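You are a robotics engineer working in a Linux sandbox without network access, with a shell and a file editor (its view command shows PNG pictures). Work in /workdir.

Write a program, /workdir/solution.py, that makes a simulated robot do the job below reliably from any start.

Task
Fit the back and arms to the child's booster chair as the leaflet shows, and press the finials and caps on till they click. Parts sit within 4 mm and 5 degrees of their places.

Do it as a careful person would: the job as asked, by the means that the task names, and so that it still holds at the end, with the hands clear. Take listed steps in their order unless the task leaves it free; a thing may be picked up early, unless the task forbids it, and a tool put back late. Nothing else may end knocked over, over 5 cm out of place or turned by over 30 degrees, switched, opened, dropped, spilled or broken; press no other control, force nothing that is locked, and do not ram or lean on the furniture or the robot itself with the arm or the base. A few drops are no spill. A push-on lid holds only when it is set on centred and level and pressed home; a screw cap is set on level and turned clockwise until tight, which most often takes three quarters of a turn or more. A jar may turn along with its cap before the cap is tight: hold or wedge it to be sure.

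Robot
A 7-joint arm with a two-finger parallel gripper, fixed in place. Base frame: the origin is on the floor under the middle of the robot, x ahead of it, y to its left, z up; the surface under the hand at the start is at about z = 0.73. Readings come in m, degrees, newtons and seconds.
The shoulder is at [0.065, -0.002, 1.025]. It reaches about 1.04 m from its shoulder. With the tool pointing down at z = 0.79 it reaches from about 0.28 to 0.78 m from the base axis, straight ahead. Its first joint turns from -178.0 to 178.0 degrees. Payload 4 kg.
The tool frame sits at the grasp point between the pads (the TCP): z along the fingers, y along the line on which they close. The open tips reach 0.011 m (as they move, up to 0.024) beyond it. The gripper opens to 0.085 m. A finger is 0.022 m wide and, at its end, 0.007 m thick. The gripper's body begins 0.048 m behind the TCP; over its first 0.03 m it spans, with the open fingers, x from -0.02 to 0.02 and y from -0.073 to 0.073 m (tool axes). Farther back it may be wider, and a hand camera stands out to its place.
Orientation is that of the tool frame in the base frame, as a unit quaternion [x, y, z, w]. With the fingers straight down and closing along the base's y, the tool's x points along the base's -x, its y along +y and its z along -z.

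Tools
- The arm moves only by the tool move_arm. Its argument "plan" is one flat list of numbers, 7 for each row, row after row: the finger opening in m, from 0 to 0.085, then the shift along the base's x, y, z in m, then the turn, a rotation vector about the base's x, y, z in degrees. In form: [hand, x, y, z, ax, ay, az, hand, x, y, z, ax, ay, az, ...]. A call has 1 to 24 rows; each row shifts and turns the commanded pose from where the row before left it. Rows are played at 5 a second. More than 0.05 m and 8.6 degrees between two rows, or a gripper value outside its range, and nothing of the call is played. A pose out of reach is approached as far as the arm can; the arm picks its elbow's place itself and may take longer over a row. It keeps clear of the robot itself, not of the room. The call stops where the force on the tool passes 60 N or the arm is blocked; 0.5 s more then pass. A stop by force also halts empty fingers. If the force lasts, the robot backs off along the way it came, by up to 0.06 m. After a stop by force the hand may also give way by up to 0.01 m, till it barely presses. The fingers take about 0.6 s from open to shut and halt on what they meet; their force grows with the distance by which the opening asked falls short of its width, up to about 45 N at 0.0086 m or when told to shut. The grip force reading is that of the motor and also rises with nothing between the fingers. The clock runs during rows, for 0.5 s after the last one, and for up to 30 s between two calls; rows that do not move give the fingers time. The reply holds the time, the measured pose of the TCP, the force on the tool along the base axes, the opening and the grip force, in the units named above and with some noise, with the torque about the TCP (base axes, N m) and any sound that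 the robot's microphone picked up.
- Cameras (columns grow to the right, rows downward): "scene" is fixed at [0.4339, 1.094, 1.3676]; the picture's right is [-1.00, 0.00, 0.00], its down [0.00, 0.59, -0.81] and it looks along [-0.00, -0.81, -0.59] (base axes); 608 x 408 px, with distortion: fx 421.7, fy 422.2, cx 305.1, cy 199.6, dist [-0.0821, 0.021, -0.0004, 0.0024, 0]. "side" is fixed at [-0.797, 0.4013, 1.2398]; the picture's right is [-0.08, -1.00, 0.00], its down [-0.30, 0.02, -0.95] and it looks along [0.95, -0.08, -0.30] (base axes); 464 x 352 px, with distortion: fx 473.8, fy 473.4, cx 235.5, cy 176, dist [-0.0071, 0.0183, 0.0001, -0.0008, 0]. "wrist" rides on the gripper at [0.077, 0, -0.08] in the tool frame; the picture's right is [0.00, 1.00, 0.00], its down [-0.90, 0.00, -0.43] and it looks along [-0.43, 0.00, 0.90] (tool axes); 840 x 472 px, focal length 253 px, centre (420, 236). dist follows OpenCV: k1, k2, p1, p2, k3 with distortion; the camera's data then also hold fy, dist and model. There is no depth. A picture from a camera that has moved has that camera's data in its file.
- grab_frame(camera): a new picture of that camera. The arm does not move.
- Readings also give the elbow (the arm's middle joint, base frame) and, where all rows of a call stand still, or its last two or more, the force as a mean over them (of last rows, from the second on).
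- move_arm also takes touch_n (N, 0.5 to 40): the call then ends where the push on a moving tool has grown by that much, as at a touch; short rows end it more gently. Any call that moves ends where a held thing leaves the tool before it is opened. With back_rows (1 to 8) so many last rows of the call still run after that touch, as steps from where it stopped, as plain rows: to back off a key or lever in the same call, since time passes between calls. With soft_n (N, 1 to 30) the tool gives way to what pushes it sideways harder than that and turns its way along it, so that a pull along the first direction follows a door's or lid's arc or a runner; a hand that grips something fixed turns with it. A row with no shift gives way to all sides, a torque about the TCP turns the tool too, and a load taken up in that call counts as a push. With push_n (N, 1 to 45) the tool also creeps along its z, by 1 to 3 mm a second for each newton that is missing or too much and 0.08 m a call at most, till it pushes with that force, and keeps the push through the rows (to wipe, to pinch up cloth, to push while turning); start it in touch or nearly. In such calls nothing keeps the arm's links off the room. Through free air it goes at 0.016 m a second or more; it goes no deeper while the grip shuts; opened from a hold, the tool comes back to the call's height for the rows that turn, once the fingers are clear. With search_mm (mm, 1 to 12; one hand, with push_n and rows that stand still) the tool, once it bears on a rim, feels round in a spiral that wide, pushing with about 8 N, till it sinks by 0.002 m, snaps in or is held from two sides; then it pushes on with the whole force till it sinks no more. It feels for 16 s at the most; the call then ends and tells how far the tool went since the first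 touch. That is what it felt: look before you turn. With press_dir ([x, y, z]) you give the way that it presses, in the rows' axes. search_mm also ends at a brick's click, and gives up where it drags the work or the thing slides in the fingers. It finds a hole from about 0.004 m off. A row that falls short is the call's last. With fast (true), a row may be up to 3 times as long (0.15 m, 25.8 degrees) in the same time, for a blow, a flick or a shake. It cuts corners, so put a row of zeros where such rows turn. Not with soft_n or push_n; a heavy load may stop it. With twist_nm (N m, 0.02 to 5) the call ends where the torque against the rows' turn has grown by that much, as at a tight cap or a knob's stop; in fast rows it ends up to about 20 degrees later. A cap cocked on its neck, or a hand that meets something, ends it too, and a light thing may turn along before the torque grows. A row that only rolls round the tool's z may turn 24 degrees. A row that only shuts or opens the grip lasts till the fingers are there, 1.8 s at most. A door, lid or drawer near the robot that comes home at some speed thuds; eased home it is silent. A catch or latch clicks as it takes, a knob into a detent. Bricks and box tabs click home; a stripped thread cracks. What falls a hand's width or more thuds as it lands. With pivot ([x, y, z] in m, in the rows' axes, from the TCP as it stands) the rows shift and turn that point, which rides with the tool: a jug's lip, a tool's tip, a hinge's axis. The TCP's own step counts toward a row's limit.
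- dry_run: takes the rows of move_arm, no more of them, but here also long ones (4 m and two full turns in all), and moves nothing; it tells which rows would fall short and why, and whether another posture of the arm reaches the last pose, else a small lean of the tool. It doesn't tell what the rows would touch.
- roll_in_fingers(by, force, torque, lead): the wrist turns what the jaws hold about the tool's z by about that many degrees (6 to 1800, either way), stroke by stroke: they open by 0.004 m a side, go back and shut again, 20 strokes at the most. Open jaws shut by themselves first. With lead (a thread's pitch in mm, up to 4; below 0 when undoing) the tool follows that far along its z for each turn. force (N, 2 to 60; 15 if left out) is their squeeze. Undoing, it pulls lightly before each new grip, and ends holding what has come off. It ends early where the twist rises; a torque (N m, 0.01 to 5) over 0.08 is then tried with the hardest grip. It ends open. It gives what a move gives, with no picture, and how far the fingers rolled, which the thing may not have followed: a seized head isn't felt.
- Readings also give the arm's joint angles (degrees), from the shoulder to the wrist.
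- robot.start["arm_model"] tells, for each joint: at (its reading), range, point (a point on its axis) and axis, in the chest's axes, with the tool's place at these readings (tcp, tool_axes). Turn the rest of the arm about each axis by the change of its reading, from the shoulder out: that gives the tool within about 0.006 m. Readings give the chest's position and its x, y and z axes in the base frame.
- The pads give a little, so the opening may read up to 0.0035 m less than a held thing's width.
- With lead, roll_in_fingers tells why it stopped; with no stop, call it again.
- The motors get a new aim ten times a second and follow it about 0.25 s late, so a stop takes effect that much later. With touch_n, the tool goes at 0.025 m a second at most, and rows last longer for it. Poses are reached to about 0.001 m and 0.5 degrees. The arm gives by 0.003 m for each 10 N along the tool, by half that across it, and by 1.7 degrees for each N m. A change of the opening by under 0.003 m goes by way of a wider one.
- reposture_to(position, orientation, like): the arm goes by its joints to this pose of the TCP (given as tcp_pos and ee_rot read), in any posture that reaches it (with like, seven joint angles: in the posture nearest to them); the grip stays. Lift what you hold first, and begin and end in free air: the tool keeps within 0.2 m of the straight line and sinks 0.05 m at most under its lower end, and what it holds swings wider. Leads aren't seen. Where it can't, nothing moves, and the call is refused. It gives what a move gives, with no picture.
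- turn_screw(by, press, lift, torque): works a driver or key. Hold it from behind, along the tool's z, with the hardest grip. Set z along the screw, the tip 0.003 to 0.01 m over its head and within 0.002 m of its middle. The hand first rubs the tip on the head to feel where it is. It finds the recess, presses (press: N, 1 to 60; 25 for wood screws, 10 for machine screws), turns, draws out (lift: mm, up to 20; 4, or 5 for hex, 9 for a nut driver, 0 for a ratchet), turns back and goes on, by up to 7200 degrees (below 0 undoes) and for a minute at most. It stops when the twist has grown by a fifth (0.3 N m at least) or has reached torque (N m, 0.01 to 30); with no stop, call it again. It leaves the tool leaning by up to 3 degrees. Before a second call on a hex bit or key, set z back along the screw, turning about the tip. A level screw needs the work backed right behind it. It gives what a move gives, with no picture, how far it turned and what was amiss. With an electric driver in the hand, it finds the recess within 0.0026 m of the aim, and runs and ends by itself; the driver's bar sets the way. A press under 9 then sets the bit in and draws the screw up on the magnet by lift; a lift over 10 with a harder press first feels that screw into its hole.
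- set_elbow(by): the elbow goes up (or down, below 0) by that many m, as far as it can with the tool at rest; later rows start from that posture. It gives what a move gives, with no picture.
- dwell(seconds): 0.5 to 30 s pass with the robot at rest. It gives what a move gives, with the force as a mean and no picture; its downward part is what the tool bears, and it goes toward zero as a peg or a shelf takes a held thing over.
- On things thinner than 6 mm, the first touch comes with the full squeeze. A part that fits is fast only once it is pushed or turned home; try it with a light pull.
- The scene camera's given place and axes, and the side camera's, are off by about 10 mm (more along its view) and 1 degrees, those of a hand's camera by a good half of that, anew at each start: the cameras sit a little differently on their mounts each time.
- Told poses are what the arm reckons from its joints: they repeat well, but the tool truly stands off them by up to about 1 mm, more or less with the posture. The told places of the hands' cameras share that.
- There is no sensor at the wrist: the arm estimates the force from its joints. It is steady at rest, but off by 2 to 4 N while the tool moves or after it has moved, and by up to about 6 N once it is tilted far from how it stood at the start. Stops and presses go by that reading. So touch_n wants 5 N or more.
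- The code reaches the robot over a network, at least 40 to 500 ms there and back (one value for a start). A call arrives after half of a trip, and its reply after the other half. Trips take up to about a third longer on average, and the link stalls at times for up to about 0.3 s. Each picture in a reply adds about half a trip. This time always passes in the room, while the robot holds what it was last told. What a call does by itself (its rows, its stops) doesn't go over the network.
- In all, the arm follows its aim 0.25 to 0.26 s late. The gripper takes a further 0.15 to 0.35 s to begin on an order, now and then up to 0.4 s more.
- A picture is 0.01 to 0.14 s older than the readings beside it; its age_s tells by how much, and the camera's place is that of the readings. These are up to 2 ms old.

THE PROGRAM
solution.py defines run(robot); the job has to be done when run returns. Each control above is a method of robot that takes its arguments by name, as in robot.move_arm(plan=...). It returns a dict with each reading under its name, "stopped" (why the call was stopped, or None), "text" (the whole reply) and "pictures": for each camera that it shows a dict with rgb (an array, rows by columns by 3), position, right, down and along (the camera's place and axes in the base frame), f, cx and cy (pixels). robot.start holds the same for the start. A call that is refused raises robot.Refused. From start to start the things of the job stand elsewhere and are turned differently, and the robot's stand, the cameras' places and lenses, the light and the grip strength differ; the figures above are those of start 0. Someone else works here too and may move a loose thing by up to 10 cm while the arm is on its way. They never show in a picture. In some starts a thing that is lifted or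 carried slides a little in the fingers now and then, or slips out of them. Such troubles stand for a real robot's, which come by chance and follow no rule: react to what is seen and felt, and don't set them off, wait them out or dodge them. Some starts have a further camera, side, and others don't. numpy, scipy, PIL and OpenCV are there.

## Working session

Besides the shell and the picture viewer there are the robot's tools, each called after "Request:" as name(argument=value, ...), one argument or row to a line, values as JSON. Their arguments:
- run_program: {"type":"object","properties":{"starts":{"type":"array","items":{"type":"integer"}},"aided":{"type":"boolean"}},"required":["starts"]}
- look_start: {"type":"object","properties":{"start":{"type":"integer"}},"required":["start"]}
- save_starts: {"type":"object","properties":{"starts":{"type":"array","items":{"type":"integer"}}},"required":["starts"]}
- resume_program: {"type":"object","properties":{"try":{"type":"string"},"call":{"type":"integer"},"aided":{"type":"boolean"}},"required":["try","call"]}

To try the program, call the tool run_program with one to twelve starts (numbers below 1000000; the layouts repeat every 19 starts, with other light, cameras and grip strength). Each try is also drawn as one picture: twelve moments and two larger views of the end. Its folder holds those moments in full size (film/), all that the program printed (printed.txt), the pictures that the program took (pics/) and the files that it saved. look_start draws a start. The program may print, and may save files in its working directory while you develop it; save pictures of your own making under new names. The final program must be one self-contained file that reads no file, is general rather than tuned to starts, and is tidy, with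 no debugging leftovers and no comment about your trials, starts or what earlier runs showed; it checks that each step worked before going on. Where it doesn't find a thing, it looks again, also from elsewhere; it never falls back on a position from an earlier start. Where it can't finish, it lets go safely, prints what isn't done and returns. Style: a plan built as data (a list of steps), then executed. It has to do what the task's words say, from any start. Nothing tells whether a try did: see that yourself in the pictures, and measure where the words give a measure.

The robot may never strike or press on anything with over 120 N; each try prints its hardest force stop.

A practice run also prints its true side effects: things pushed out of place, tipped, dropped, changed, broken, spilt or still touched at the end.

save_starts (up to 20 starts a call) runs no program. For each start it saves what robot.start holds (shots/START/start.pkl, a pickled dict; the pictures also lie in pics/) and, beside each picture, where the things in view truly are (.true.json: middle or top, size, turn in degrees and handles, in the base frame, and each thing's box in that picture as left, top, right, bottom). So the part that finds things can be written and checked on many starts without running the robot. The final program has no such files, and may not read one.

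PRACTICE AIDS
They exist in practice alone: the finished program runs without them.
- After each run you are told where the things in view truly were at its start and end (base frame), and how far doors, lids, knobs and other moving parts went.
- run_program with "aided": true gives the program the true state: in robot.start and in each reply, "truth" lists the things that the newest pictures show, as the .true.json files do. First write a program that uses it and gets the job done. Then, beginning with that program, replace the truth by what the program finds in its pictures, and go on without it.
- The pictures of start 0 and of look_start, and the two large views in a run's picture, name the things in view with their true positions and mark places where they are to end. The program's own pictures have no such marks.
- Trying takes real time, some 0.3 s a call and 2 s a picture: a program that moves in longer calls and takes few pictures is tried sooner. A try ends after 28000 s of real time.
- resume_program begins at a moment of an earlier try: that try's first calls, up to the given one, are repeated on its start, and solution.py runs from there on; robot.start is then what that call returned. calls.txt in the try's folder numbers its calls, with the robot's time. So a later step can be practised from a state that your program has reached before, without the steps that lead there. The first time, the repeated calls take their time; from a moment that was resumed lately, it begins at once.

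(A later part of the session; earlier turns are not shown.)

```bash
cd /workdir; cat src/d_view.py src/e_arm.py
```

```text
# --------------------------------------------------------------------------- pictures

class View:
    """A picture with its colours relative to the table's wood, and its camera; body is what hides a part of it, as balls."""

    def __init__(self, picture, mount=np.zeros(6), body=None):
        axes = np.column_stack([picture["right"], picture["down"], picture["along"]])
        self.told = Pose(picture["position"], Rotation.from_matrix(axes).as_matrix())
        self.pose = self.told.nudged(mount)
        self.focal = np.array([picture["f"], picture.get("fy", picture["f"])], float)
        self.middle = np.array([picture["cx"], picture["cy"]], float) - 0.5
        self.dist = np.array(picture["dist"], float) if "dist" in picture else None
        rgb = cv2.GaussianBlur(np.asarray(picture["rgb"], np.float32), (0, 0), 0.8)
        self.colour = rgb / self.wood(rgb[::4, ::4].reshape(-1, 3))
        self.slopes = [cv2.Sobel(np.log(self.colour + 0.15), cv2.CV_32F, *d, ksize=1) / 2 for d in ((1, 0), (0, 1))]
        self.free = np.ones(rgb.shape[:2], np.float32)
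        if body is not None:
            balls = body + [0, 0, 0, 0.001 if mount.any() else 0.005]
            balls = balls[np.linalg.norm(balls[:, :3] - self.pose.p, axis=1) > balls[:, 3] + 0.02]
            self.free = cv2.resize((self.depths(balls) > 1).astype(np.float32), rgb.shape[1::-1])

    @staticmethod
    def wood(colours):
        r, g, b = (colours + 4).T
        orange = (r > 50) & (r > 1.4 * b) & (r > 1.1 * g) & (r < 1.8 * g) & (g > 1.1 * b)
        return np.median(colours[orange] if orange.sum() > 50 else colours, axis=0).astype(np.float32) + 1

    def pixels(self, points):
        c = self.pose.local(points)
        xy = c[..., :2] / np.maximum(c[..., 2:], 1e-3)
        if self.dist is not None:
            k1, k2, p1, p2, k3 = self.dist
            x, y = xy[..., 0], xy[..., 1]
            r2 = np.minimum(x * x + y * y, 1.5)
            xy = xy * (1 + r2 * (k1 + r2 * (k2 + r2 * k3)))[..., None] + np.stack(
                [2 * p1 * x * y + p2 * (r2 + 2 * x * x), p1 * (r2 + 2 * y * y) + 2 * p2 * x * y], -1)
        return xy * self.focal + self.middle

    def rays(self, pixels):
        xy = (np.asarray(pixels, float) - self.middle) / self.focal
        return np.concatenate([xy, np.ones(xy.shape[:-1] + (1,))], -1) @ self.pose.R.T

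    def depths(self, balls):
        """For every fourth pixel, how far off the nearest of the balls is."""
        grid = np.stack(np.meshgrid(*[np.arange(1.5, n, 4) for n in self.free.shape[::-1]]), -1)
        to = (balls[:, :3] - self.pose.p).astype(np.float32)
        grazing = np.sqrt(np.maximum(dot(to, to) - balls[:, 3] ** 2, 1e-9)).astype(np.float32)
        return np.array([np.where(along > grazing, along, 9).min(1) for along in (row @ to.T for row in np.float32(unit(self.rays(grid))))])

    @staticmethod
    def sample(image, pixels, outside=cv2.BORDER_CONSTANT):
        flat = np.clip(pixels, -1e4, 1e4).reshape(-1, 2).astype(np.float32)
        grid = np.concatenate([flat, np.zeros((512 - len(flat) % 512, 2), np.float32)]).reshape(-1, 512, 2)
        values = cv2.remap(image, grid, None, cv2.INTER_LINEAR, borderMode=outside)
        return values.reshape((-1,) + image.shape[2:])[:len(flat)].reshape(pixels.shape[:-1] + image.shape[2:])

    def shows(self, pixels):
        return self.sample(self.free, pixels) > 0.99

    def colours(self, points, depths=None):
        """The log colours of these places; NaN where they are out of sight, or farther off than depths."""
        pixels = self.pixels(points)
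        shown = self.shows(pixels)
        if depths is not None:
            shown &= norm(points - self.pose.p) < self.sample(depths, (pixels - 1.5) / 4)
        return np.where(shown[..., None], np.log((self.sample(self.colour, pixels) + 0.15) / 1.15), np.nan)

    def outline(self, kind, pose, hidden, floor):
        """The points of a part's outline that are in sight, with their normals, tints and pixels."""
        points, normals, tints = kind.edges(pose.local(self.pose.p))
        points, normals = pose(points), normals @ pose.R.T
        pixels = self.pixels(points)
        keep = np.zeros(len(points), bool)
        keep[np.unique(np.round(pixels / 2), axis=0, return_index=True)[1]] = True
        keep &= self.shows(pixels) & (points[:, 2] > floor)
        if hidden is not None and len(hidden):
            keep &= ~behind(hidden, self.pose.p, points)
        return points[keep], normals[keep], tints[keep], pixels[keep]

    def fall(self, places, normals, tints, shade):
        """How fast the tint falls off outward at places beside each outline point; by shade, any edge counts too."""
        (right, down), (x, y) = (self.sample(slope, places) for slope in self.slopes), unit((normals @ self.pose.R)[:, :2]).T[..., None, None]
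        over, along = right * x + down * y, right * y - down * x
        fall = np.maximum(-dot(over, tints[:, None]), 0) + shade * np.maximum(abs(over @ LIGHT) - abs(along @ LIGHT), 0)
        return fall * self.shows(places)

    def rate(self, kind, pose, others, hidden, shade):
        """For other poses close to this one, how clear an edge lies under each outline point (0 to 1)."""
        points, normals, tints, _ = self.outline(kind, pose, hidden, 0.0)
        moved = np.einsum("oij,pj->poi", others.R, pose.local(points)) + others.p
        return np.clip(self.fall(self.pixels(moved), normals, tints, shade) / 0.07, 0, 1)

    def match(self, kind, pose, reach, hidden, floor, shade):
        """Looks across the outline of a part for its edges.

        Gives for each outline point in sight its place, the pixels that it moves for a step along each
        base axis, the pixels to the edge found, how clear that edge is (0 to 1) and the pixels searched."""
        points, normals, tints, pixels = self.outline(kind, pose, hidden, floor)
        across = (normals @ self.pose.R)[:, :2]
        scale = self.focal[0] / self.pose.local(points)[:, 2] / np.maximum(norm(across), 0.2)
        span, steps = np.clip(reach * scale, 2.0, 20.0), np.linspace(-1, 1, 33)
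        fall = self.fall(pixels[:, None] + unit(across)[:, None] * np.outer(span, steps)[..., None], normals, tints, shade)
        peak = (fall[:, 1:-1] >= fall[:, :-2]) & (fall[:, 1:-1] > fall[:, 2:])
        best = (np.minimum(fall[:, 1:-1], 0.25) * peak * (1 - 0.6 * steps[1:-1] ** 2)).argmax(1)
        a, b, c = (fall[np.arange(len(fall)), best + i] for i in range(3))
        offset = (steps[best + 1] + np.clip((c - a) / np.maximum(4 * b - 2 * a - 2 * c, 1e-6), -0.5, 0.5) / 16) * span
        clear = np.clip((b - 0.02) / 0.05, 0, 1) * peak[np.arange(len(fall)), best]
        return points, normals * scale[:, None], offset, clear, span


class Fit:
    """The pose at which a part's outline lies on the edges in some views.

    doubt is how far the guess may be off along and about the axes of frame (m, degrees), by default
    the part's own; with mount, the camera's place on the hand is put right as well."""

    def __init__(self, kind, guess, views, doubt, reach=0.006, hidden=None, floor=0.0, mount=None, frame=None, shade=0.0):
        self.pose, self.frame, self.mount = guess, frame or guess, mount
        place = self.frame.inverse() * guess
        doubt = np.r_[doubt, np.zeros(6) if mount is None else [0.006] * 3 + [0.7] * 3]
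        moved = np.r_[np.zeros(6), np.zeros(6) if mount is None else mount]
        for reach in (*np.geomspace(reach, 0.0012, 5), 0.0012):
            found = [self.rows(kind, view, reach, hidden, floor, shade) for view in views]
            rows, offset, clear, span = (np.concatenate(column) for column in zip(*found))
            upright = np.minimum(abs(rows[:, :3] @ self.frame.R[2]) * MM, 1.0) ** 2
            rows, prior = rows * doubt, moved / np.where(doubt > 0, doubt, 1)
            step, left = np.zeros(12), offset
            for width in (1.0, 0.5, 0.3, 0.25):
                weight = clear / (1 + (left / (width * span)) ** 2) ** 2
                info = rows.T @ (rows * weight[:, None]) + np.eye(12)
                step = np.linalg.solve(info, rows.T @ (weight * offset) - prior)
                left = offset - rows @ step
            moved = moved + step * doubt
            self.frame = self.frame.nudged(step[:6] * doubt[:6])
            self.pose = self.frame * place
            if mount is not None:
                self.mount = moved[6:]
                for view in views:
                    view.pose = view.told.nudged(self.mount)
        self.count, found = len(left), clear * (abs(left) < np.maximum(0.5 * span, 1.0))
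        self.support = found.sum() / max(self.count, 20)
        self.ends = found @ upright / (upright.sum() + 2)
        self.spread = np.sqrt(np.diag(np.linalg.inv(info)))[:6] * doubt[:6]

    def rows(self, kind, view, *how):
        points, push, *rest = view.match(kind, self.pose, *how)
        rows = [np.hstack([push @ frame.R, np.radians(np.cross(points - frame.p, push)) @ frame.R]) * sign
                for frame, sign in ((self.frame, 1), (view.pose, -1))]
        return np.hstack(rows), *rest


class Chart:
    """What some views show on level planes, on a square grid; hidden are the balls that they cannot see through."""

    def __init__(self, views, middle, half, cell, hidden=None):
        self.views, self.cell, self.corner, self.layers = views, cell, np.asarray(middle[:2], float) - half, {}
        self.depths = [None if hidden is None else cv2.erode(view.depths(hidden), np.ones((2, 2))) for view in views]
        steps = np.arange(int(2 * half / cell) + 1) * cell
        self.xy = np.stack(np.meshgrid(steps, steps), -1) + self.corner

    def points(self, z):
        return np.dstack([self.xy, np.full(self.xy.shape[:2], z)])

    def read(self, grid, points):
        return View.sample(grid, (points[..., :2] - self.corner) / self.cell, cv2.BORDER_REPLICATE)

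    def stack(self, points):
        return np.array([view.colours(points, depths) for view, depths in zip(self.views, self.depths)], np.float32)

    def layer(self, z):
        """The median over the views; the table's colour where none shows anything."""
        key = round(z / 0.004)
        if key not in self.layers:
            stack = np.sort(self.stack(self.points(z)), axis=0)
            count = np.isfinite(stack).sum(0, keepdims=True)
            middle = sum(np.take_along_axis(stack, np.maximum(i, 0), 0)[0] for i in ((count - 1) // 2, count // 2)) / 2
            self.layers[key] = np.nan_to_num(middle)
        return self.layers[key]

    def search(self, signs, period, z, allowed=True, most=4):
        """The level poses at height z where the signs show best, as (score up to 1, pose)."""
        pad = int(max(norm(outer[:2]) for _, outer, _ in signs) / self.cell) + 2
        size, planes = len(self.xy), {}

        def shifted(point, tint, R):
            key = (round(point[2] / 0.004), *tint)
            if key not in planes:
                planes[key] = np.pad(self.layer(z + point[2]) @ tint.astype(np.float32), pad, "edge")
            x, y = pad + np.round((R @ point)[:2] / self.cell).astype(int)
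            return planes[key][y:y + size, x:x + size]

        best, yaws = np.zeros((size, size), np.float32), np.zeros((size, size))
        for yaw in np.arange(0, max(period, 1), 4.0):
            R = turn([0, 0, yaw])
            score = sum(np.clip(shifted(a, tint, R) - shifted(b, tint, R), -0.5, 1) for a, b, tint in signs) / len(signs)
            yaws[score > best] = yaw
            best = np.maximum(best, score)
        best, found = best * allowed, []
        while len(found) < most and best.max() > 0.3:
            at = np.unravel_index(cv2.GaussianBlur(best, (3, 3), 0).argmax(), best.shape)
            found.append((float(best[at]), Pose.flat(at_height(self.xy[at], z), yaws[at])))
            best[np.linalg.norm(self.xy - self.xy[at], axis=-1) < 0.02] = 0
        return found

    def climb(self, signs, pose):
        """The pose near this one, level or sloping, at which the signs of a long thing show best, as (score, pose)."""
        inner, outer, tints = map(np.array, zip(*signs))
        points, random = np.pad([inner, outer], ((0, 0), (0, 0), (0, 1))).reshape(-1, 4), np.random.default_rng(0)
        least = np.array([0.0015, 0.0006, 0.001, 0, 0.6, 0.4])
        steps = random.normal(size=(400, 6)) * least * [16, 8, 10, 0, 20, 10]
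        for _ in range(7):
            poses = pose * Pose(steps[:, :3], Rotation.from_rotvec(steps[:, 3:], degrees=True).as_matrix())
            inside, outside = np.split(self.stack(poses.carry(points)[..., :3]), 2, axis=2)
            scores = np.nan_to_num(np.tanh(dot(inside - outside, tints)), nan=0.25).mean((0, 2))
            order = np.argsort(-scores)[:20]
            best = steps[order]
            steps = best.mean(0) + random.normal(size=(150, 20)) @ (best - best.mean(0)) / 4 + random.normal(size=(150, 6)) * least
        return scores[order[0]], poses[order[0]]


# --------------------------------------------------------------------------- the arm

class Kinematics:
    """The arm as shoulder, elbow and wrist, with the elbow straight up."""

    def __init__(self, start):
        model = start["arm_model"]
        points = np.array(model["point"]) + start["chest position"]
        self.shoulder = at_height(points[0], points[1][2])
        self.upper = norm(points[3] - points[1])
        self.fore = norm(points[5] - points[3])
        self.tool = norm(np.array(model["tcp"]) + start["chest position"] - points[5])

    def outward(self, p):
        return bearing(p - self.shoulder)

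    def polar(self, pose):
        """A tool pose as bearing and radius from the shoulder, height, yaw from that bearing, pitch and roll."""
        yaw, roll, pitch = Rotation.from_matrix(pose.R @ DOWN).as_euler("ZXY", degrees=True)
        out = self.outward(pose.p)
        return np.array([out, apart(pose.p, self.shoulder), pose.p[2], wrap(yaw - out), -pitch, -roll])

    def pose(self, polar):
        out, radius, z, yaw, pitch, roll = np.array(polar, float).T
        place = at_height(self.shoulder, 0) + radius[..., None] * heading(out)
        return Pose(place, hand(out + yaw, pitch, roll)).raised(z)

    def wrist(self, pose):
        return pose.p - self.tool * pose.R[..., 2] - self.shoulder

    def joints(self, pose):
        z, w, a, b = pose.R[..., 2], self.wrist(pose), self.upper, self.fore
        bend = np.arccos(np.clip((dot(w, w) - a * a - b * b) / (2 * a * b), -1, 1))
        lift = np.arctan2(norm(w[..., :2]), w[..., 2]) - np.arctan2(b * np.sin(bend), a + b * np.cos(bend))
        out, left, slope = heading(bearing(w)), heading(bearing(w) + 90), (lift + bend)[..., None]
        along, under = np.sin(slope) * out + np.cos(slope) * UP, np.cos(slope) * out - np.sin(slope) * UP
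        swivel = np.arctan2(-dot(z, left), dot(z, under))
        hinge = np.cos(swivel)[..., None] * left + np.sin(swivel)[..., None] * under
        spin = np.arctan2(dot(pose.R[..., 0], hinge), -dot(pose.R[..., 1], hinge))
        tilt = np.arccos(np.clip(dot(z, along), -1, 1))
        return np.array([bearing(w), *np.degrees([lift, 0 * lift, bend, swivel, tilt, spin])])

    def slack(self, pose):
        """How far the pose is from the nearest limit: 1 or more is easy, under 0 is not to be tried."""
        q, spare = self.joints(pose), self.upper + self.fore - 0.008 - norm(self.wrist(pose))
        return np.min([spare / 0.03, (138 - q[3]) / 10, (q[5] - 12) / 12, (112 - q[5]) / 8,
                       (100 - abs(q[4])) / 30, (174 - abs(q[6])) / 15], axis=0)


class Arm:
    """Straight moves of the tool, with the commanded pose (aim) kept in step with the robot's."""

    def __init__(self, robot):
        self.robot, self.kin, self.reply = robot, Kinematics(robot.start), robot.start
        self.aim, self.opening, self.clicks, self.held_by = self.pose, min(self.gap, 0.085), 0, None

    @property
    def pose(self):
        return Pose(self.reply["tcp_pos"], Rotation.from_quat(self.reply["ee_rot"]).as_matrix())

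    @property
    def force(self):
        return np.array(self.reply.get("mean force", self.reply["force"]), float)

    @property
    def gap(self):
        return self.reply["finger_gap"]

    def play(self, rows, **options):
        """Plays rows of (shift, turn); gives why it stopped early, or None."""
        for i in range(0, len(rows), 24):
            plan = [float(v) for row in rows[i:i + 24] for v in (self.opening, *row)]
            self.reply = self.robot.move_arm(plan=plan, **options)
            self.clicks += any(line.startswith("heard") and ("snap" in line or "click" in line) for line in self.reply["text"].splitlines())
            stop = self.reply["stopped"] or next((key for key in self.reply if key.startswith("out of reach")), None)
            if stop:
                self.aim = self.pose
            if self.held_by and self.gap < 0.003:
                self.held_by = None
                raise Slipped("the part slipped out of the fingers")
            if stop:
                return stop
        return None

    def rows_through(self, poses, step, swing):
        rows = []
        for pose in poses:
            shift, rotation = pose.p - self.aim.p, turn_between(self.aim.R, pose.R)
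            count = int(max(1, np.ceil(norm(shift) / step), np.ceil(norm(rotation) / swing)))
            rows += [np.r_[shift, rotation] / count] * count
            self.aim = pose
        return rows

    def move(self, *poses, step=0.049):
        stop = self.play(self.rows_through(poses, step, 8.5))
        if stop:
            raise Trouble(f"a move ended early ({stop})")

    def rise(self, height):
        """Goes straight up, as far as the arm reaches."""
        self.play(self.rows_through([self.aim.raised(height)], 0.02, 8.5))

    def feel(self, *poses, newtons=8.0, step=0.004):
        """Moves slowly through the poses; True if it touched something on the way."""
        return self.play(self.rows_through(poses, step, 2.0), touch_n=newtons) is not None

    def grip(self, opening):
        self.opening, self.held_by = float(opening), None
        self.play([np.zeros(6)])

    def picture(self, camera="wrist"):
        return self.robot.grab_frame(camera=camera)["pictures"][camera]

    def raise_elbow(self):
        """Brings the elbow back up if it has wandered to one side."""
        left = heading(bearing(self.kin.wrist(self.pose)) + 90)
        if abs((self.reply["elbow"] - self.kin.shoulder) @ left) > 0.08:
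            self.reply = self.robot.set_elbow(by=0.15)
            self.aim = self.pose

    def face(self, outward):
        """Draws the hand in, swings it to that side and only there unwinds the joints."""
        now = self.kin.polar(self.aim)
        self.move(self.kin.pose([now[0], 0.33, 1.07, *now[3:]]))
        self.raise_elbow()
        self.move(*self.kin.pose([[now[0] + a, 0.33, 1.07, *now[3:]] for a in np.linspace(0, wrap(outward - now[0]), 6)]))
        pose = self.kin.pose([outward, 0.33, 1.07, 0, 0, 0])
        self.reply = self.robot.reposture_to(position=pose.p.tolist(), like=self.kin.joints(pose).tolist(),
                                             orientation=Rotation.from_matrix(pose.R).as_quat().tolist())
        self.aim = self.pose if self.reply["stopped"] else pose
```

```bash
cd /workdir; cat src/f_world.py
```

```text
# --------------------------------------------------------------------------- what is where

SLIDE = np.array([0.006, 0.006, 0, 0, 0, 3.0])
SETTLED = np.array([0.004, 0.004, 0.0007, 0.15, 0.15, 2.0])
LEANING = np.array([0.0003, 0.0003, 0.0005, 1.0, 1.0, 0])
SEATED = np.array([0.002, 0.002, 0.001, 1.5, 1.5, 1.5])
FALLEN = np.array([0.004, 0.004, 0.003, 3.0, 3.0, 3.0])
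ROLLED = np.array([0.004, 0.004, 0.0007, 0, 0, 15.0])


class Thing:
    """A part; one that sits in or on a host moves with it. An unsure one is to be looked at closely."""

    def __init__(self, kind, pose, host=None):
        self.kind, self.fitted, self.unsure = kind, False, False
        self.put(pose, host)

    def put(self, pose, host=None):
        self.host, self.place = host, host.pose.inverse() * pose if host else pose

    @property
    def pose(self):
        return self.host.pose * self.place if self.host else self.place

    @property
    def balls(self):
        return self.pose.carry(self.kind.balls)

    @property
    def middle(self):
        return self.pose(self.kind.middle)

    @property
    def stands(self):
        """Whether it is a turned part on end, which a spin leaves alike."""
        return self.kind.round and abs(self.pose.R[2, 2]) > 0.7

    def bounds(self, margin=0.0):
        balls = self.balls
        return (balls[:, :3] - balls[:, 3:]).min(0) - margin, (balls[:, :3] + balls[:, 3:]).max(0) + margin

    def distance(self, points):
        return self.kind.distance(self.pose.local(points))


class Assembly:
    """A host with the parts that stand on it, as one shape in its axes; of the loose pegs in the rack, only the feet."""

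    def __init__(self, host, parts):
        self.members, self.found = [(host.kind, Pose())] + [(part.kind, part.place) for part in parts], {}
        self.height = 0.04 if host.kind is RACK else np.inf

    def edges(self, eye):
        key = next((seen for seen in self.found if norm(eye - seen) < 0.02), tuple(eye))
        if key not in self.found:
            found = []
            for kind, place in self.members:
                points, normals, tints = kind.edges(place.local(eye))
                others = [at.carry(other.balls) for other, at in self.members[1:] if at is not place] + [np.zeros((0, 4))]
                points = place(points)
                keep = ~behind(np.vstack(others), eye, points) & ((not kind.grips) | (points[:, 2] > 0.002)) & (points[:, 2] < self.height)
                found.append((points[keep], normals[keep] @ place.R.T, tints[keep]))
            self.found[key] = [np.vstack(column) for column in zip(*found)]
        return self.found[key]


def disc(radius):
    return cv2.getStructuringElement(cv2.MORPH_ELLIPSE, (2 * radius + 1,) * 2)


class Ground:
    """The table: its edges, the low clutter on it, and what stands in the way beyond the work."""

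    def __init__(self, views, things, shoulder):
        seat = things[0].pose.p
        self.chart = chart = Chart(views, seat, 0.7, 0.004)
        stack, middle = chart.stack(chart.points(TABLE)), chart.layer(TABLE + 0.01)
        known = np.min([t.distance(chart.points(TABLE + 0.005)) for t in things], axis=0)
        pale, offset = np.where(stack.mean(-1) > -0.9, stack @ PALE, np.inf).min(0), chart.xy - seat[:2]
        seen = np.isfinite(pale)
        pale = np.clip(pale - np.median(pale[seen & (norm(offset) < 0.25)]), 0, 0.3) * (known > 0.02)

        def border(angle, cells):
            """The sharpest end of the wood across this direction, as (sharpness, angle, distance)."""
            bins = np.clip(offset[cells] @ heading(angle)[:2] / chart.cell + 0.5, 0, 170).astype(int)
            profile = np.bincount(bins, pale[cells], 171) / (np.bincount(bins, minlength=171) + 5)
            step = np.correlate(profile, np.array([-1, -1, -1, -3, -3, -3, 3, 3, 3, 1, 1, 1]) / 12)[20:]
            return step.max(), angle, (step.argmax() + 25.5) * chart.cell

        near = seen & (norm(offset) < 0.5)
        _, facing, depth = max(border(bearing(shoulder - seat) + a, near) for a in np.arange(-50, 50, 1.0))
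        inland, walled = depth - offset @ heading(facing)[:2], np.full(pale.shape, 1.0)
        strip = seen & (inland > 0.01) & (inland < 0.4)
        for side in (-90, 90):
            _, angle, length = border(facing + side, strip)
            within = length - offset @ heading(angle)[:2]
            if (pale[strip & (within < -0.01)] > 0.1).mean() > 0.85:
                walled = np.minimum(walled, within)
        on_table, shade = (inland > 0.01) & (walled > 0.01) & (known > 0.012), middle.mean(-1)
        dark = shade - cv2.medianBlur(np.uint8(np.clip(100 * shade + 128, 0, 255)), 75) / 100 + 1.28 < -0.3
        clutter = self.patches(on_table & dark & (abs(middle @ RED - 0.17) < 0.12) & (pale < 0.29), 2, 0.012) & (known > 0.022)
        foreign = self.patches(on_table & seen & (pale > 0.17) & (shade > -0.5) & (inland > 0.1) & ~clutter, 6, 0.008)
        out = chart.xy - shoulder[:2]
        radius, sector, begins = norm(out), (bearing(out) + 180).astype(int), np.full(361, np.inf)
        np.minimum.at(begins, sector[foreign], radius[foreign])
        self.clutter, self.wall, self.beyond = self.signed(clutter), np.float32(walled), self.signed(radius >= begins[sector])
        self.edge, self.shoulder = np.float32(np.min([inland, walled, self.beyond], axis=0)), shoulder

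    def patches(self, cells, spur, area):
        """The large patches that these cells form, with gaps filled in and specks and spurs left out."""
        cells, filled = cells.astype(np.uint8), np.zeros(cells.shape, np.uint8)
        for operation, radius in ((cv2.MORPH_OPEN, 1), (cv2.MORPH_CLOSE, 7), (cv2.MORPH_OPEN, spur)):
            cells = cv2.morphologyEx(cells, operation, disc(radius))
        for contour in cv2.findContours(cells, cv2.RETR_EXTERNAL, cv2.CHAIN_APPROX_SIMPLE)[0]:
            if cv2.contourArea(contour) * self.chart.cell ** 2 > area:
                cv2.fillPoly(filled, [contour], 1)
        return filled > 0

    def signed(self, cells):
        """Distance to these cells, below zero within them."""
        outside, inside = (cv2.distanceTransform(m.astype(np.uint8), cv2.DIST_L2, 5) for m in (~cells, cells))
        return (np.minimum(outside, 250) - inside - np.sign(outside - inside) / 2) * np.float32(self.chart.cell)

    def distance(self, points):
        """How far these places are from all that; what stands beyond the work, as the leaflet does, leans back."""
        wall, clutter = (self.chart.read(grid, points) for grid in (self.wall, self.clutter))
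        height, outward = points[..., 2] - TABLE, unit(points[..., :2] - self.shoulder[:2])
        beyond = self.chart.read(self.beyond, points[..., :2] - 0.45 * (height[..., None] - 0.02) * outward)
        return np.min([wall, beyond, height, np.hypot(np.maximum(clutter, 0), np.maximum(height - 0.02, 0))], axis=0)

    def inland(self, points):
        """How far these places are from the table's edge and from clutter."""
        return np.minimum(self.chart.read(self.edge, points), self.chart.read(self.clutter, points))


class World:
    """What is known of the table and the things on it; while it is tidy, all parts lie as they were laid out."""

    def __init__(self):
        self.forget()

    def forget(self):
        self.things, self.mirages, self.mount, self.tidy = [], [], np.zeros(6), True
        self.seat = self.rack = self.ground = self.lost_at = None

    def all(self, kind):
        return [t for t in self.things if t.kind is kind]

    def guests(self, host):
        return [t for t in self.things if t.host is host]

    def spare(self, kind=None):
        """The parts that are still to be fitted."""
        return [t for t in self.things if t.kind.grips and not t.fitted and kind in (None, t.kind)]

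    def standing_at(self, pose):
        return next((t for t in self.things if t.kind.grips and norm(t.pose.p - pose.p) < 0.008), None)

    @contextmanager
    def imagining(self, things):
        self.things += things
        try:
            yield
        finally:
            self.things = [t for t in self.things if t not in things]

    def gaps(self, balls, gaps, ignoring):
        points = balls[..., :3]
        for thing in self.things:
            if thing not in ignoring:
                low, high = thing.bounds(0.09)
                near = ((points > low) & (points < high)).all(-1)
                gaps[near] = np.minimum(gaps[near], thing.distance(points[near]))
        return np.minimum((gaps - balls[..., 3]).min(-1), 0.04)

    def clearance(self, balls, ignoring=()):
        """The least gap between the balls (last axis but one) and anything else."""
        return self.gaps(balls, self.ground.distance(balls[..., :3]), ignoring)

    def room(self, balls, ignoring=()):
        """The same for balls that lie on the table, with its edge counted in."""
        return self.gaps(balls, self.ground.inland(balls[..., :3]), ignoring)

    def floor(self, points):
        """The height of the table, the rack or the seat under these places."""
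        heights = np.full(points.shape[:-1], TABLE)
        for thing, slab in ((self.rack, RACK.solids[0]), (self.seat, PLANK), (self.seat, CUSHION)):
            over = (abs(thing.pose.local(points) - slab.middle)[..., :2] < slab.half[:2] + 0.002).all(-1)
            heights[over] = thing.pose.p[2] + slab.middle[2] + slab.half[2] + 0.001
        return heights

    def hiders(self, *ignoring):
        return np.vstack([t.balls for t in self.things if t not in ignoring] + [np.zeros((0, 4))])

    def fit(self, thing, views, doubt=None, reach=0.006, shade=None):
        """Unless told otherwise, a loose thing may have slid, and one that stands in a hole may lean."""
        kind, pose = thing.kind, thing.pose
        doubt = (LEANING if thing.host else SLIDE) if doubt is None else doubt
        shade = 0.5 * (kind in PEGS and thing.host is not self.rack) if shade is None else shade
        sunk = kind in PEGS and thing.host is not None
        return Fit(kind, pose, views, doubt * np.r_[np.ones(5), not thing.stands], reach, self.hiders(thing, thing.host),
                   pose.p[2] + 0.002 if sunk else 0.0, frame=pose if thing.host else Pose(thing.middle), shade=shade)

    def fit_host(self, host, views, doubt=SLIDE, reach=0.005, ignoring=()):
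        """The pose of the seat or the rack, by the parts on it as well."""
        parts = [t for t in self.guests(host) if t not in ignoring]
        return Fit(Assembly(host, parts), host.pose, views, doubt, reach, self.hiders(host, *parts))

    def find_seat(self, chart):
        fits = []
        for _, cushion in chart.search(*SEAT.rests[0][:2], SEAT_TOP, most=2):
            for quarter in range(4):
                guess = cushion.nudged([0, 0, 0, 0, 0, 90 * quarter]).nudged([0, 0.018, 0, 0, 0, 0])
                fits.append(Fit(SEAT, guess, chart.views, 2 * SLIDE, 0.012, mount=None if self.mount.any() else self.mount))
                for view in chart.views:
                    view.pose = view.told.nudged(self.mount)
        best = max(fits, key=lambda fit: fit.support, default=None)
        if best is None or best.support < 0.5:
            return False
        if self.seat is None:
            self.seat = Thing(SEAT, best.pose)
            self.things.append(self.seat)
        self.seat.put(best.pose)
        return True

    def calibrate(self, views):
        """Puts the wrist camera's place right, so that all views agree on the seat."""
        for reach in (0.015, 0.005):
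            fit = Fit(SEAT, self.seat.pose, views, 2 * SLIDE, reach, mount=self.mount)
            self.mount = fit.mount
            self.seat.put(fit.pose)
        return fit.support > 0.6

    def find_rack(self, chart):
        """Finds the rack by its holes and the pegs that still stand in them."""
        if self.rack is None:
            self.rack = Thing(RACK, Pose())
            self.things += [self.rack] + [Thing(kind, place, self.rack) for kind, place in RACK_HOLES]
        before, fits = self.rack.pose, []
        signs = rack_signs([self.standing_at(before * place) for _, place in RACK_HOLES])
        for _, guess in [(0, before)] + chart.search(signs, 360, RACK_TOP, self.seat.distance(chart.points(RACK_TOP)) > 0.03, 3):
            self.rack.put(guess)
            fits.append(self.fit_host(self.rack, chart.views, reach=0.008))
        best = max(fits, key=lambda fit: (fit.support - 0.35) * fit.count)
        self.rack.put(best.pose if best.support > 0.35 else before)
        return best.support > 0.35

    def settle(self, thing, views):
        """Slides a loose thing, or leans one that stands in a hole, to where the views show it best; gives the score."""
        kind, pose, steps = thing.kind, thing.pose, np.linspace(-1, 1, 15)
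        x, y, yaw = (v.ravel() for v in np.meshgrid(steps, steps, (0,) if thing.host or kind in KNOBS or thing.stands else (-3, -1.5, 0, 1.5, 3)))
        if thing.host:
            moves, pivot = Pose(np.zeros((len(x), 3)), hand(0, 4.5 * x, 4.5 * y) @ DOWN), Pose(pose.p - 0.01 * UP)
        else:
            moves, pivot = Pose.flat(np.column_stack([x, y, 0 * x]) * 0.014, yaw), Pose(thing.middle)
        poses, hidden = pivot * moves * (pivot.inverse() * pose), self.hiders(thing, thing.host)
        clear = np.vstack([view.rate(kind, pose, poses, hidden, 0.0) for view in views])
        scores = clear.sum(0) / (len(clear) + 20)
        thing.put(poses[scores.argmax()], thing.host)
        return scores.max()

    def vacant(self, points, gap):
        return (np.min([t.distance(points) for t in self.things], axis=0) > gap) & (self.ground.chart.read(self.ground.edge, points) > -0.02)

    def free_holes(self, kind, exact=False):
        """The places in the rack and on the seat that would take a part of this kind, as (host, pose)."""
        takers = [kind] if exact or kind not in PEGS else PEGS if kind is SPINDLE else [BACK_POST, ARM_POST]
        places = [(host, host.pose * place) for host, holes in ((self.rack, RACK_HOLES), (self.seat, CHAIR))
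                  for other, place in holes if other in takers]
        return [(host, pose) for host, pose in places if not self.standing_at(pose)]

    def find_loose(self, kind, chart):
        """One more part of this kind that lies on the table as it should; None if there is none."""
        places, rest = chart.points(TABLE + 0.012), kind.rests[0]
        allowed = self.vacant(places, 0.008) & (self.ground.inland(places) > -0.012)
        things = [Thing(kind, pose) for _, guess in chart.search(rest.signs, rest.period, TABLE, allowed, 16 if kind in KNOBS else 8)
                  for pose in rest.ways(guess)]
        things.sort(key=lambda thing: -self.settle(thing, chart.views))
        best = max((self.fit(thing, chart.views, reach=0.003) for thing in things[:3]), key=lambda fit: fit.support, default=None)
        return Thing(kind, best.pose) if best and best.support > 0.68 else None

    def knob_landings(self, kind, rest, chart):
        """Where the chart may show a knob that rests so, on the table, the rack or the seat."""
        found = []
        for z in (TABLE, RACK_TOP, SEAT_TOP, CUSHION_TOP):
            places = chart.points(z + 0.01)
            allowed = self.vacant(places, 0.003) & (abs(self.floor(places) - z) < 0.005) & (self.ground.inland(places) > -0.012)
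            found += [Thing(kind, pose * rest.pose) for _, pose in chart.search(rest.signs, 0, z, allowed, 10)]
        found.sort(key=lambda thing: -self.settle(thing, chart.views))
        return [Thing(kind, way) for thing in found[:3] for way in rest.ways(thing.pose * rest.pose.inverse())]

    def landings(self, kind, rest, chart):
        """Where the chart may show a long part that rests so, at any height and slope."""
        found, best = [], []
        for z in np.linspace(TABLE, CUSHION_TOP, 6):
            places = chart.points(z + 0.01)
            found += [chart.climb(rest.signs, pose) for _, pose in chart.search(rest.signs, rest.period, z, self.vacant(places, 0.0), 4)]
        for _, pose in sorted(found, key=lambda f: -f[0]):
            if self.vacant((pose * rest.pose)(kind.balls[:, :3]), 0.0).mean() > 0.7 and all(norm(pose.p - b.p) > 0.015 for b in best):
                best.append(pose)
        things = [Thing(kind, way) for pose in best[:5] for way in rest.ways(pose)]
        things.sort(key=lambda thing: -self.settle(thing, chart.views))
        return things[:4] + [self.slid(thing, chart.views) for thing in things[:4]]

    def standings(self, kind, views, near):
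        """Where the views may show a peg that stands on its end near this place."""
        def stood(p):
            return Pose(at_height(p, self.floor(p[None])[0] - 0.001 - kind.solids[0].z[0]))

        steps = np.linspace(-0.056, 0.056, 5)
        things = [Thing(kind, stood(near + [x, y, 0])) for x in steps for y in steps]
        things.sort(key=lambda thing: -self.settle(thing, views))
        return [Thing(kind, stood(thing.pose.p)) for thing in things if self.vacant(thing.middle, 0.008)][:2]

    def slid(self, thing, views):
        """A long thing like this one, at the place along its length where its ends show best."""
        pose = self.fit(thing, views, FALLEN, 0.004, 0.5).pose
        way, hidden = pose.R[:, 2 if thing.kind.round else 0], self.hiders()
        poses = [pose.shifted(way * length) for length in np.arange(-0.1, 0.1, 0.005)]
        clear = [np.concatenate([view.match(thing.kind, pose, 0.002, hidden, 0.0, 0.0)[3] for view in views]) for pose in poses]
        return Thing(thing.kind, poses[np.argmax([(found - 0.45).sum() for found in clear])])

    def mirage(self, kind, pose):
        """Whether a close look has already shown that there is no such part at this pose."""
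        return any(other.kind is kind and norm(other.middle - pose(kind.middle)) < 0.025 for other in self.mirages)

    def find_fallen(self, kind, views, middle, half, least):
        """One more part of this kind near the middle, however it has come to rest; None if none has the least support."""
        chart = Chart(views, middle, half, 0.004, self.hiders() * [1, 1, 1, 0.9])
        things = [Thing(kind, pose, host) for host, pose in self.free_holes(kind) if apart(pose.p, middle) < half]
        for thing in things:
            self.settle(thing, chart.views)
        if kind in PEGS and self.lost_at is not None and apart(self.lost_at, middle) < half:
            things += self.standings(kind, views, self.lost_at)
        for rest in kind.rests:
            things += (self.knob_landings if kind in KNOBS else self.landings)(kind, rest, chart)
        fits = [self.fit(thing, chart.views, None if thing.host else ROLLED if kind in KNOBS else FALLEN, 0.004, 0.5) for thing in things]
        self.debug = list(zip(things, fits))
        found = [(fit, thing) for fit, thing in zip(fits, things) if fit.support > least and not self.mirage(kind, fit.pose)]
        if not found:
            return None
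        fit, thing = max(found, key=lambda f: max((f[0].support - 0.55) * f[0].count, f[0].support - 0.55))
        thing.put(fit.pose, thing.host)
        thing.unsure = True
        return thing

    def missing(self):
        kinds = [kind for kind, _ in CHAIR]
        return [kind for kind in (RAIL, ARMREST, FINIAL, CAP, *PEGS) for _ in range(kinds.count(kind) - len(self.all(kind)))]

    def take_stock(self, views):
        """Checks all that may have moved against these views, and looks for the parts that are missing."""
        chart = Chart(views, self.seat.pose.p, 0.52, 0.004)
        fit = self.fit(self.seat, views, 2 * SLIDE, 0.008)
        if fit.support > 0.6:
            self.seat.put(fit.pose)
        elif not self.find_seat(chart):
            raise Trouble("the seat was not found")
        self.find_rack(chart)
        for thing in self.spare():
            if thing.host in (None, self.rack, self.seat):
                self.settle(thing, views)
                fit = self.fit(thing, views, reach=0.003)
                thing.put(fit.pose, thing.host)
                if fit.support < (0.35 if thing.host else 0.6) and fit.count > 30:
                    self.things.remove(thing)
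        for kind in self.missing():
            thing = self.find_loose(kind, chart) if self.tidy and kind not in PEGS else None
            self.things += filter(None, [thing or self.find_fallen(kind, views, self.seat.pose.p, 0.52, 0.45)])
```

```bash
cd /workdir; cat src/g_plan.py
```

```text
# --------------------------------------------------------------------------- choosing grasps and ways

TIP_GAP = 0.0015
DETOURS = np.array([(reach * np.sin(a), reach * np.cos(a), rise) for rise in (0, 0.025, 0.06, 0.1, 0.15, 0.2, 0.26)
                    for reach, count in ((0, 1), (0.05, 8), (0.12, 8), (0.22, 8)) for a in np.arange(count) * np.pi / 4])[1:]


# A way to move a thing: where it lands, the tool in its axes before and after the fingers shut, and what it lands in.
Choice = namedtuple("Choice", "cost thing target grasp hold grip host", defaults=[None] * 6)
NO_WAY = Choice(np.inf)


def cheapest(choices):
    return min(choices, key=lambda choice: choice.cost, default=NO_WAY)


class Planner:
    """Weighs ways to handle things; with unrest it varies its grasps, so as not to repeat one that has failed."""

    def __init__(self, world, kin):
        self.world, self.kin, self.unrest, self.chance = world, kin, 0.0, np.random.default_rng(0)

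    def strain(self, poses, rise):
        """How awkward these tool poses are for the arm, also when raised; infinite if out of reach."""
        slack = np.minimum(self.kin.slack(poses), self.kin.slack(poses.raised(rise)))
        strain = 3 * (1 - np.minimum(slack, 1)) ** 2 + (self.kin.joints(poses)[6] / 130) ** 2 + 9 * (1 + poses.R[..., 2, 2])
        return np.where(slack > 0, strain, np.inf)

    def cost(self, poses, opening, rise, ignoring=(), wanted=True):
        """The strain, and how tight it is for the open hand on its way down to these poses."""
        cost, body = np.where(wanted, self.strain(poses, rise), np.inf), hand_balls(opening)
        body, fine = body[body[:, 2] < fingertip(opening) - 0.01], np.isfinite(cost)
        if fine.any():
            gaps = np.min([self.world.clearance(poses[fine].raised(dz).carry(body), ignoring) for dz in (0, 0.02, 0.04, 0.065)], 0)
            cost[fine] += np.where(gaps > 0.002, (np.maximum(0.01 - gaps, 0) / 0.003) ** 2, np.inf)
        return cost + self.unrest * (self.chance.random(cost.shape) - 0.5)

    def over_floor(self, poses, grip):
        """These tool poses, lifted till the fingertips clear what is under them."""
        tips = [[x, y, fingertip(grip.width), 0] for x in (-0.011, 0.011) for y in np.array([-0.5, 0.5]) * (grip.opening + 0.01)]
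        tips = poses.carry(np.array(tips))[..., :3]
        lift = np.maximum((self.world.floor(tips) + TIP_GAP - tips[..., 2]).max(-1), 0)
        return poses.shifted(lift[..., None] * (UP - poses.R[..., 2, 1:2] * poses.R[..., 1]))

    def picks(self, thing, rough=False):
        """The ways to take the thing as it lies: for each grip, their costs and the tool in the thing's axes."""
        if isinstance(thing.host, Arm):
            holds = gather([thing.place.inverse()])
            return [(thing.host.held_by, np.zeros(1), holds, holds)] * (rough or not thing.host.held_by.rough)
        picks = []
        for grip in thing.kind.grips:
            if rough or not grip.rough:
                aimed = thing.pose * thing.kind.spins[None] * grip.grasps[:, None]
                poses, slope = self.over_floor(aimed, grip), abs(aimed.R[..., 2, :])
                bite = slope @ [0.011, -grip.width / 2, fingertip(grip.width) - grip.depth] - (poses.p - aimed.p)[..., 2]
                costs = self.cost(poses, grip.opening, 0.05, wanted=(bite > 0.002) & (slope[..., 1] < 0.51))
                costs += grip.costs[:, None] + 40 * slope[..., 1] ** 2
                ways = np.nonzero(costs.min(1) < np.inf)[0]
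                best = ways, costs[ways].argmin(1)
                grasps = thing.pose.inverse() * poses[best]
                holds = thing.kind.spins[best[1]] * grip.holds[ways]
                holds = holds.shifted((poses.p - aimed.p)[best] @ thing.pose.R)
                picks += [(grip, costs[best], grasps, holds)] * bool(len(ways))
        return picks

    def choose(self, thing, picks, target, rise):
        """The best of the picks for setting the thing down at the target."""
        choices, spins = [], thing.kind.spins
        foot = target(np.vstack([thing.kind.balls[:4, :3] + 0.029 * UP, 0.009 * heading(np.arange(0, 360, 45))]))
        hiders = self.world.hiders(thing, self.world.seat) + [0, 0, 0, 0.002]
        for grip, costs, grasps, holds in picks:
            poses = target * spins[None] * holds[:, None]
            lifted = self.over_floor(poses, grip)
            level = (abs(poses.R[..., 2, 1]) < 0.27) & (norm(lifted.p - poses.p) < 0.006)
            costs = costs[:, None] + self.cost(lifted, grip.opening, rise, [thing], level) + 40 * poses.R[..., 2, 1] ** 2
            for at in zip(*np.nonzero(costs < costs.min() + 8)):
                costs[at] += 8 * behind(hiders, poses[at](CAMERA), foot).mean()
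            way, spin = np.unravel_index(costs.argmin(), costs.shape)
            choices.append(Choice(costs.min(), thing, target * spins[spin], grasps[way], holds[way], grip))
        return cheapest(choices)

    def direct(self, thing, target):
        """The best way to bring the thing straight to its place on the chair."""
        return self.choose(thing, self.picks(thing), target, thing.kind.stages[0])

    def pressing(self, thing):
        """The best pose of the shut fingers on top of the thing."""
        top = at_height(thing.middle, thing.pose(thing.kind.solids[0].top)[2])
        yaw, pitch = (v.ravel() for v in np.meshgrid(np.arange(-150, 151, 30), (0, 10, 20)))
        R = hand(self.kin.outward(top) + yaw, pitch)
        tools = Pose(top - fingertip(0.0) * R[..., 2], R)
        return tools[self.cost(tools, 0.0, 0.03, [thing]).argmin()]

    def free_spots(self, thing, rest):
        """Poses with room round them at which the thing may lie, the handiest first."""
        yaws = range(0, 360, 30) if rest.period else (0,)
        side, radius, yaw = (v.ravel() for v in np.meshgrid(np.arange(-60, 61, 3), np.arange(0.38, 0.69, 0.025), yaws))
        side = side + self.kin.outward(self.world.seat.pose.p)
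        middle = rest.pose(thing.kind.middle) * [1, 1, 0]
        spots = Pose.flat(at_height(self.kin.shoulder, TABLE) + radius[:, None] * heading(side), side + yaw)
        poses = spots * rest.pose.shifted(-middle)
        room = self.world.room(poses.carry(thing.kind.balls), [thing])
        costs = apart(spots.p, thing.middle) / 0.1 + (0.04 - room) / 0.005 + abs(radius - 0.55) / 0.1
        order = [i for i in np.argsort(costs) if room[i] > 0.012]
        while order:
            yield poses[order[0]]
            order = [i for i in order if apart(spots.p[i], spots.p[order[0]]) > 0.05 or yaw[i] != yaw[order[0]]]

    def parking(self, thing, picks, target):
        """The best way to set the thing down in the rack or on the table so that it can go on from there to the target."""
        choices, before, rack = [], (thing.pose, thing.host), self.world.rack
        holes = [pose for host, pose in self.world.free_holes(thing.kind, exact=True) if host is rack]
        for host, spots in [(rack, holes)] + [(None, self.free_spots(thing, rest)) for rest in thing.kind.rests[:2]]:
            tried = 0
            for spot in islice(spots, 60 * bool(picks)):
                choice = self.choose(thing, picks, spot, thing.kind.stages[0] if host else 0.03)
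                if choice.cost < np.inf:
                    thing.put(spot, host)
                    onward = self.direct(thing, target).cost
                    thing.put(*before)
                    choices.append(choice._replace(cost=choice.cost + min(onward, 40) + tried / 4, host=host))
                    tried += 1
                    if tried > min(4 * cheapest(choices).cost - 8, 30):
                        break
        return cheapest(choices)

    def viewpoints(self, point):
        """Tool poses from which the camera sees the point from all sides, each as near as there is room for."""
        body, hidden = hand_balls(0.0), self.world.hiders() * [1, 1, 1, 0.9]
        hidden = hidden[norm(hidden[:, :3] - point) > hidden[:, 3] + 0.005]
        far, steep, yaw, pitch = (v.ravel() for v in np.meshgrid((0.17, 0.23, 0.3), (42, 55, 68), range(-120, 121, 30), (0, 20, 40)))
        out, poses = self.kin.outward(point), []
        for side in out + np.array([180, 120, 60, 0, -60, -120]):
            eyes = point + far[:, None] * (np.cos(np.radians(steep))[:, None] * heading(side) + np.outer(np.sin(np.radians(steep)), UP))
            tools = Pose(eyes, hand(out + yaw, pitch)) * Pose(-CAMERA)
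            rays = np.einsum("nij,ni->nj", tools.R, unit(point - eyes))
            right, down, along = (rays @ CAMERA_AXES).T
            costs = self.strain(tools, 0.0) + far / 0.02 + steep / 6 + (1 - along) * 6
            wanted = (abs(right) < 1.2 * along) & (abs(down) < 0.7 * along) & np.isfinite(costs)
            wanted &= ~behind(body[norm(body[:, :3] - CAMERA) > body[:, 3] + 0.02] + [0, 0, 0, 0.008], CAMERA, CAMERA + rays)
            wanted &= ~behind(hidden, point, eyes)
            wanted[wanted] = self.world.clearance(tools[wanted].carry(body)) > 0.025
            poses += [tools[np.where(wanted, costs, np.inf).argmin()]] * bool(wanted.any())
        return poses

    def pulling(self, thing, length):
        """The best way to hook the thing and draw it this far toward the robot, or as far as there is room."""
        world, choices, inward = self.world, [], unit((self.kin.shoulder - thing.pose.p) * [1, 1, 0])
        others = [t for t in world.things if t is thing or (thing.kind is SEAT and t.host is None and t.kind.grips)]
        for hook in thing.kind.hooks:
            tool = thing.pose * hook
            outline = np.pad(thing.pose(thing.kind.solids[0].rim) * [1, 1, 0] + (TABLE + 0.008) * UP, ((0, 0), (0, 1)))
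            for swerve in (0, 8, -8, 16, -16):
                way = -heading(bearing(tool.R[:, 0]) + swerve)
                if way @ inward > 0.6:
                    shifts = np.outer(np.arange(0, length / (way @ inward) + 0.005, 0.005), way)
                    costs = self.cost(Pose.flat(shifts, 0 * shifts[:, 0]) * tool, HOOK_OPENING, 0.05, [thing])
                    outlines = outline + np.pad(shifts, ((0, 0), (0, 1)))[:, None]
                    room = world.gaps(outlines, np.ones(outlines.shape[:2]), others)
                    overhang = -world.ground.chart.read(world.ground.edge, outlines).min(1)
                    wanted = min(room[0], 0.006 if thing.kind is SEAT else 0.035)
                    free = np.cumprod(np.isfinite(costs) & (room >= wanted) & (overhang < 0.01)).sum()
                    if free > 2:
                        cost = costs[:free].max() + (swerve / 12) ** 2 + (len(shifts) - free) + 4 * (hook.p[2] < -0.01)
                        choices.append(Choice(cost, thing, thing.pose.shifted(shifts[free - 1]), hook))
        return cheapest(choices)

    def too_far(self):
        """How much nearer the seat has to be for the arm to reach all its places."""
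        seat = self.world.seat.pose
        places = [(kind, place) for kind, place in CHAIR if not self.world.standing_at(seat * place)]
        for length in np.arange(0, 0.25, 0.005):
            nearer = seat.shifted(-length * heading(self.kin.outward(seat.p)))
            tools = [(nearer * place * kind.spins[None] * kind.grips[0].holds[:, None], kind.stages[0]) for kind, place in places]
            if all(self.kin.slack(poses.raised(rise))[(poses.R[..., 2, 2] < -0.93)].max() > 0.15 for poses, rise in tools):
                return length
        return 0.0


class Route:
    """The quickest clear way for the hand (body, as balls) from start to goal, by up to two detour points.

    Its legs are straight in polar poses; rows are shorter where it is tight."""

    def __init__(self, world, kin, start, goal, body, ignoring=()):
        self.world, self.kin, self.body, self.ignoring = world, kin, body, ignoring
        self.ends = gather([start, goal])
        self.gaps, self.least = world.clearance(self.ends.carry(body), ignoring), min(0.0, *kin.slack(self.ends)) - 0.01
        first, last = kin.polar(start), kin.polar(goal)
        for self.margin in (0.016, 0.007):
            for stops in self.ways(first, last):
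                legs = [self.leg(a, b) for a, b in zip(stops, stops[1:])]
                if all(legs):
                    self.rows = [pose for leg in legs for pose in leg + leg[-1:]][:-1]
                    return
        raise NoWay("there is no clear way")

    def ways(self, first, last):
        """The stops of ways that look clear at a few places, the quickest first."""
        yield [first, last]
        a, b = self.detours(first), self.detours(last)
        out, home = (self.length(end, vias) + 1.5 * (np.arange(len(vias)) > 0) for end, vias in ((first, a), (last, b)))
        lengths = (out[:, None] + self.length(a[:, None], b[None]) + home).ravel()
        order = np.argsort(lengths)
        order = order[self.kin.slack(self.kin.pose((a[:, None] + b[None]).reshape(-1, 6)[order] / 2)) > self.least]
        for batch in range(0, min(len(order), 6000), 150):
            pairs = np.column_stack(np.unravel_index(order[batch:batch + 150], (len(a), len(b))))
            for i, j in pairs[self.looks_clear(a[pairs[:, 0]], b[pairs[:, 1]])]:
                yield [first] + [a[i]] * bool(i) + [b[j]] * bool(j) + [last]

    def detours(self, end):
        """One end of the way and the points round it; the hand may come upright there, and leans out where it must."""
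        kin, vias = self.kin, end + np.pad(DETOURS * [np.degrees(1 / end[1]), 1, 1], ((0, 0), (0, 3)))
        if norm(end[4:]) > 24:
            vias = np.vstack([vias, vias * [1, 1, 1, 1, 0, 0]])
        for _ in range(4):
            vias[norm(kin.wrist(kin.pose(vias))) > kin.upper + kin.fore - 0.015, 4:] += 7 * heading(end[3])[:2]
        return np.vstack([end, vias[self.looks_clear(np.tile(end, (len(vias), 1)), vias)]])

    def looks_clear(self, a, b):
        left = np.arange(len(a))
        for share in (0.5, 0.2, 0.8, 1.0, 0.35, 0.65, 0.1, 0.9):
            if len(left):
                left = left[self.room(a[left] + share * (b[left] - a[left])) >= 0]
        return left

    def room(self, polars):
        """The clearance at these poses; below zero where it is less than is wanted there."""
        poses = self.kin.pose(polars)
        wanted = np.minimum(self.margin, (self.gaps - 0.002 + 0.15 * norm(poses.p[:, None] - self.ends.p)).min(1))
        clear = self.world.clearance(poses.carry(self.body), self.ignoring)
        return np.where((clear >= wanted) & (self.kin.slack(poses) > self.least), np.maximum(clear, 0), -1)

    @staticmethod
    def length(a, b):
        """How many rows a leg takes at full speed."""
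        d, radius = b - a, (a[..., 1] + b[..., 1]) / 2
        shift = np.hypot(np.radians(d[..., 0]) * radius, norm(d[..., 1:3]))
        return np.maximum(shift / 0.046, np.hypot(d[..., 0] + d[..., 3], norm(d[..., 4:])) / 8.0)

    def leg(self, a, b):
        rows = self.length(a, b)
        shares = np.linspace(0, 1, int(5 * rows) + 2)
        clear = self.room(a + np.outer(shares, b - a))
        if clear.min() < 0:
            return None
        pace = np.cumsum(np.r_[0, np.maximum(1, 0.025 / np.maximum(clear[1:], 0.006))]) * shares[1] * rows
        shares = np.interp(np.linspace(0, pace[-1], int(pace[-1]) + 2)[1:], pace, shares)
        return list(self.kin.pose(a + np.outer(shares, b - a)))
```

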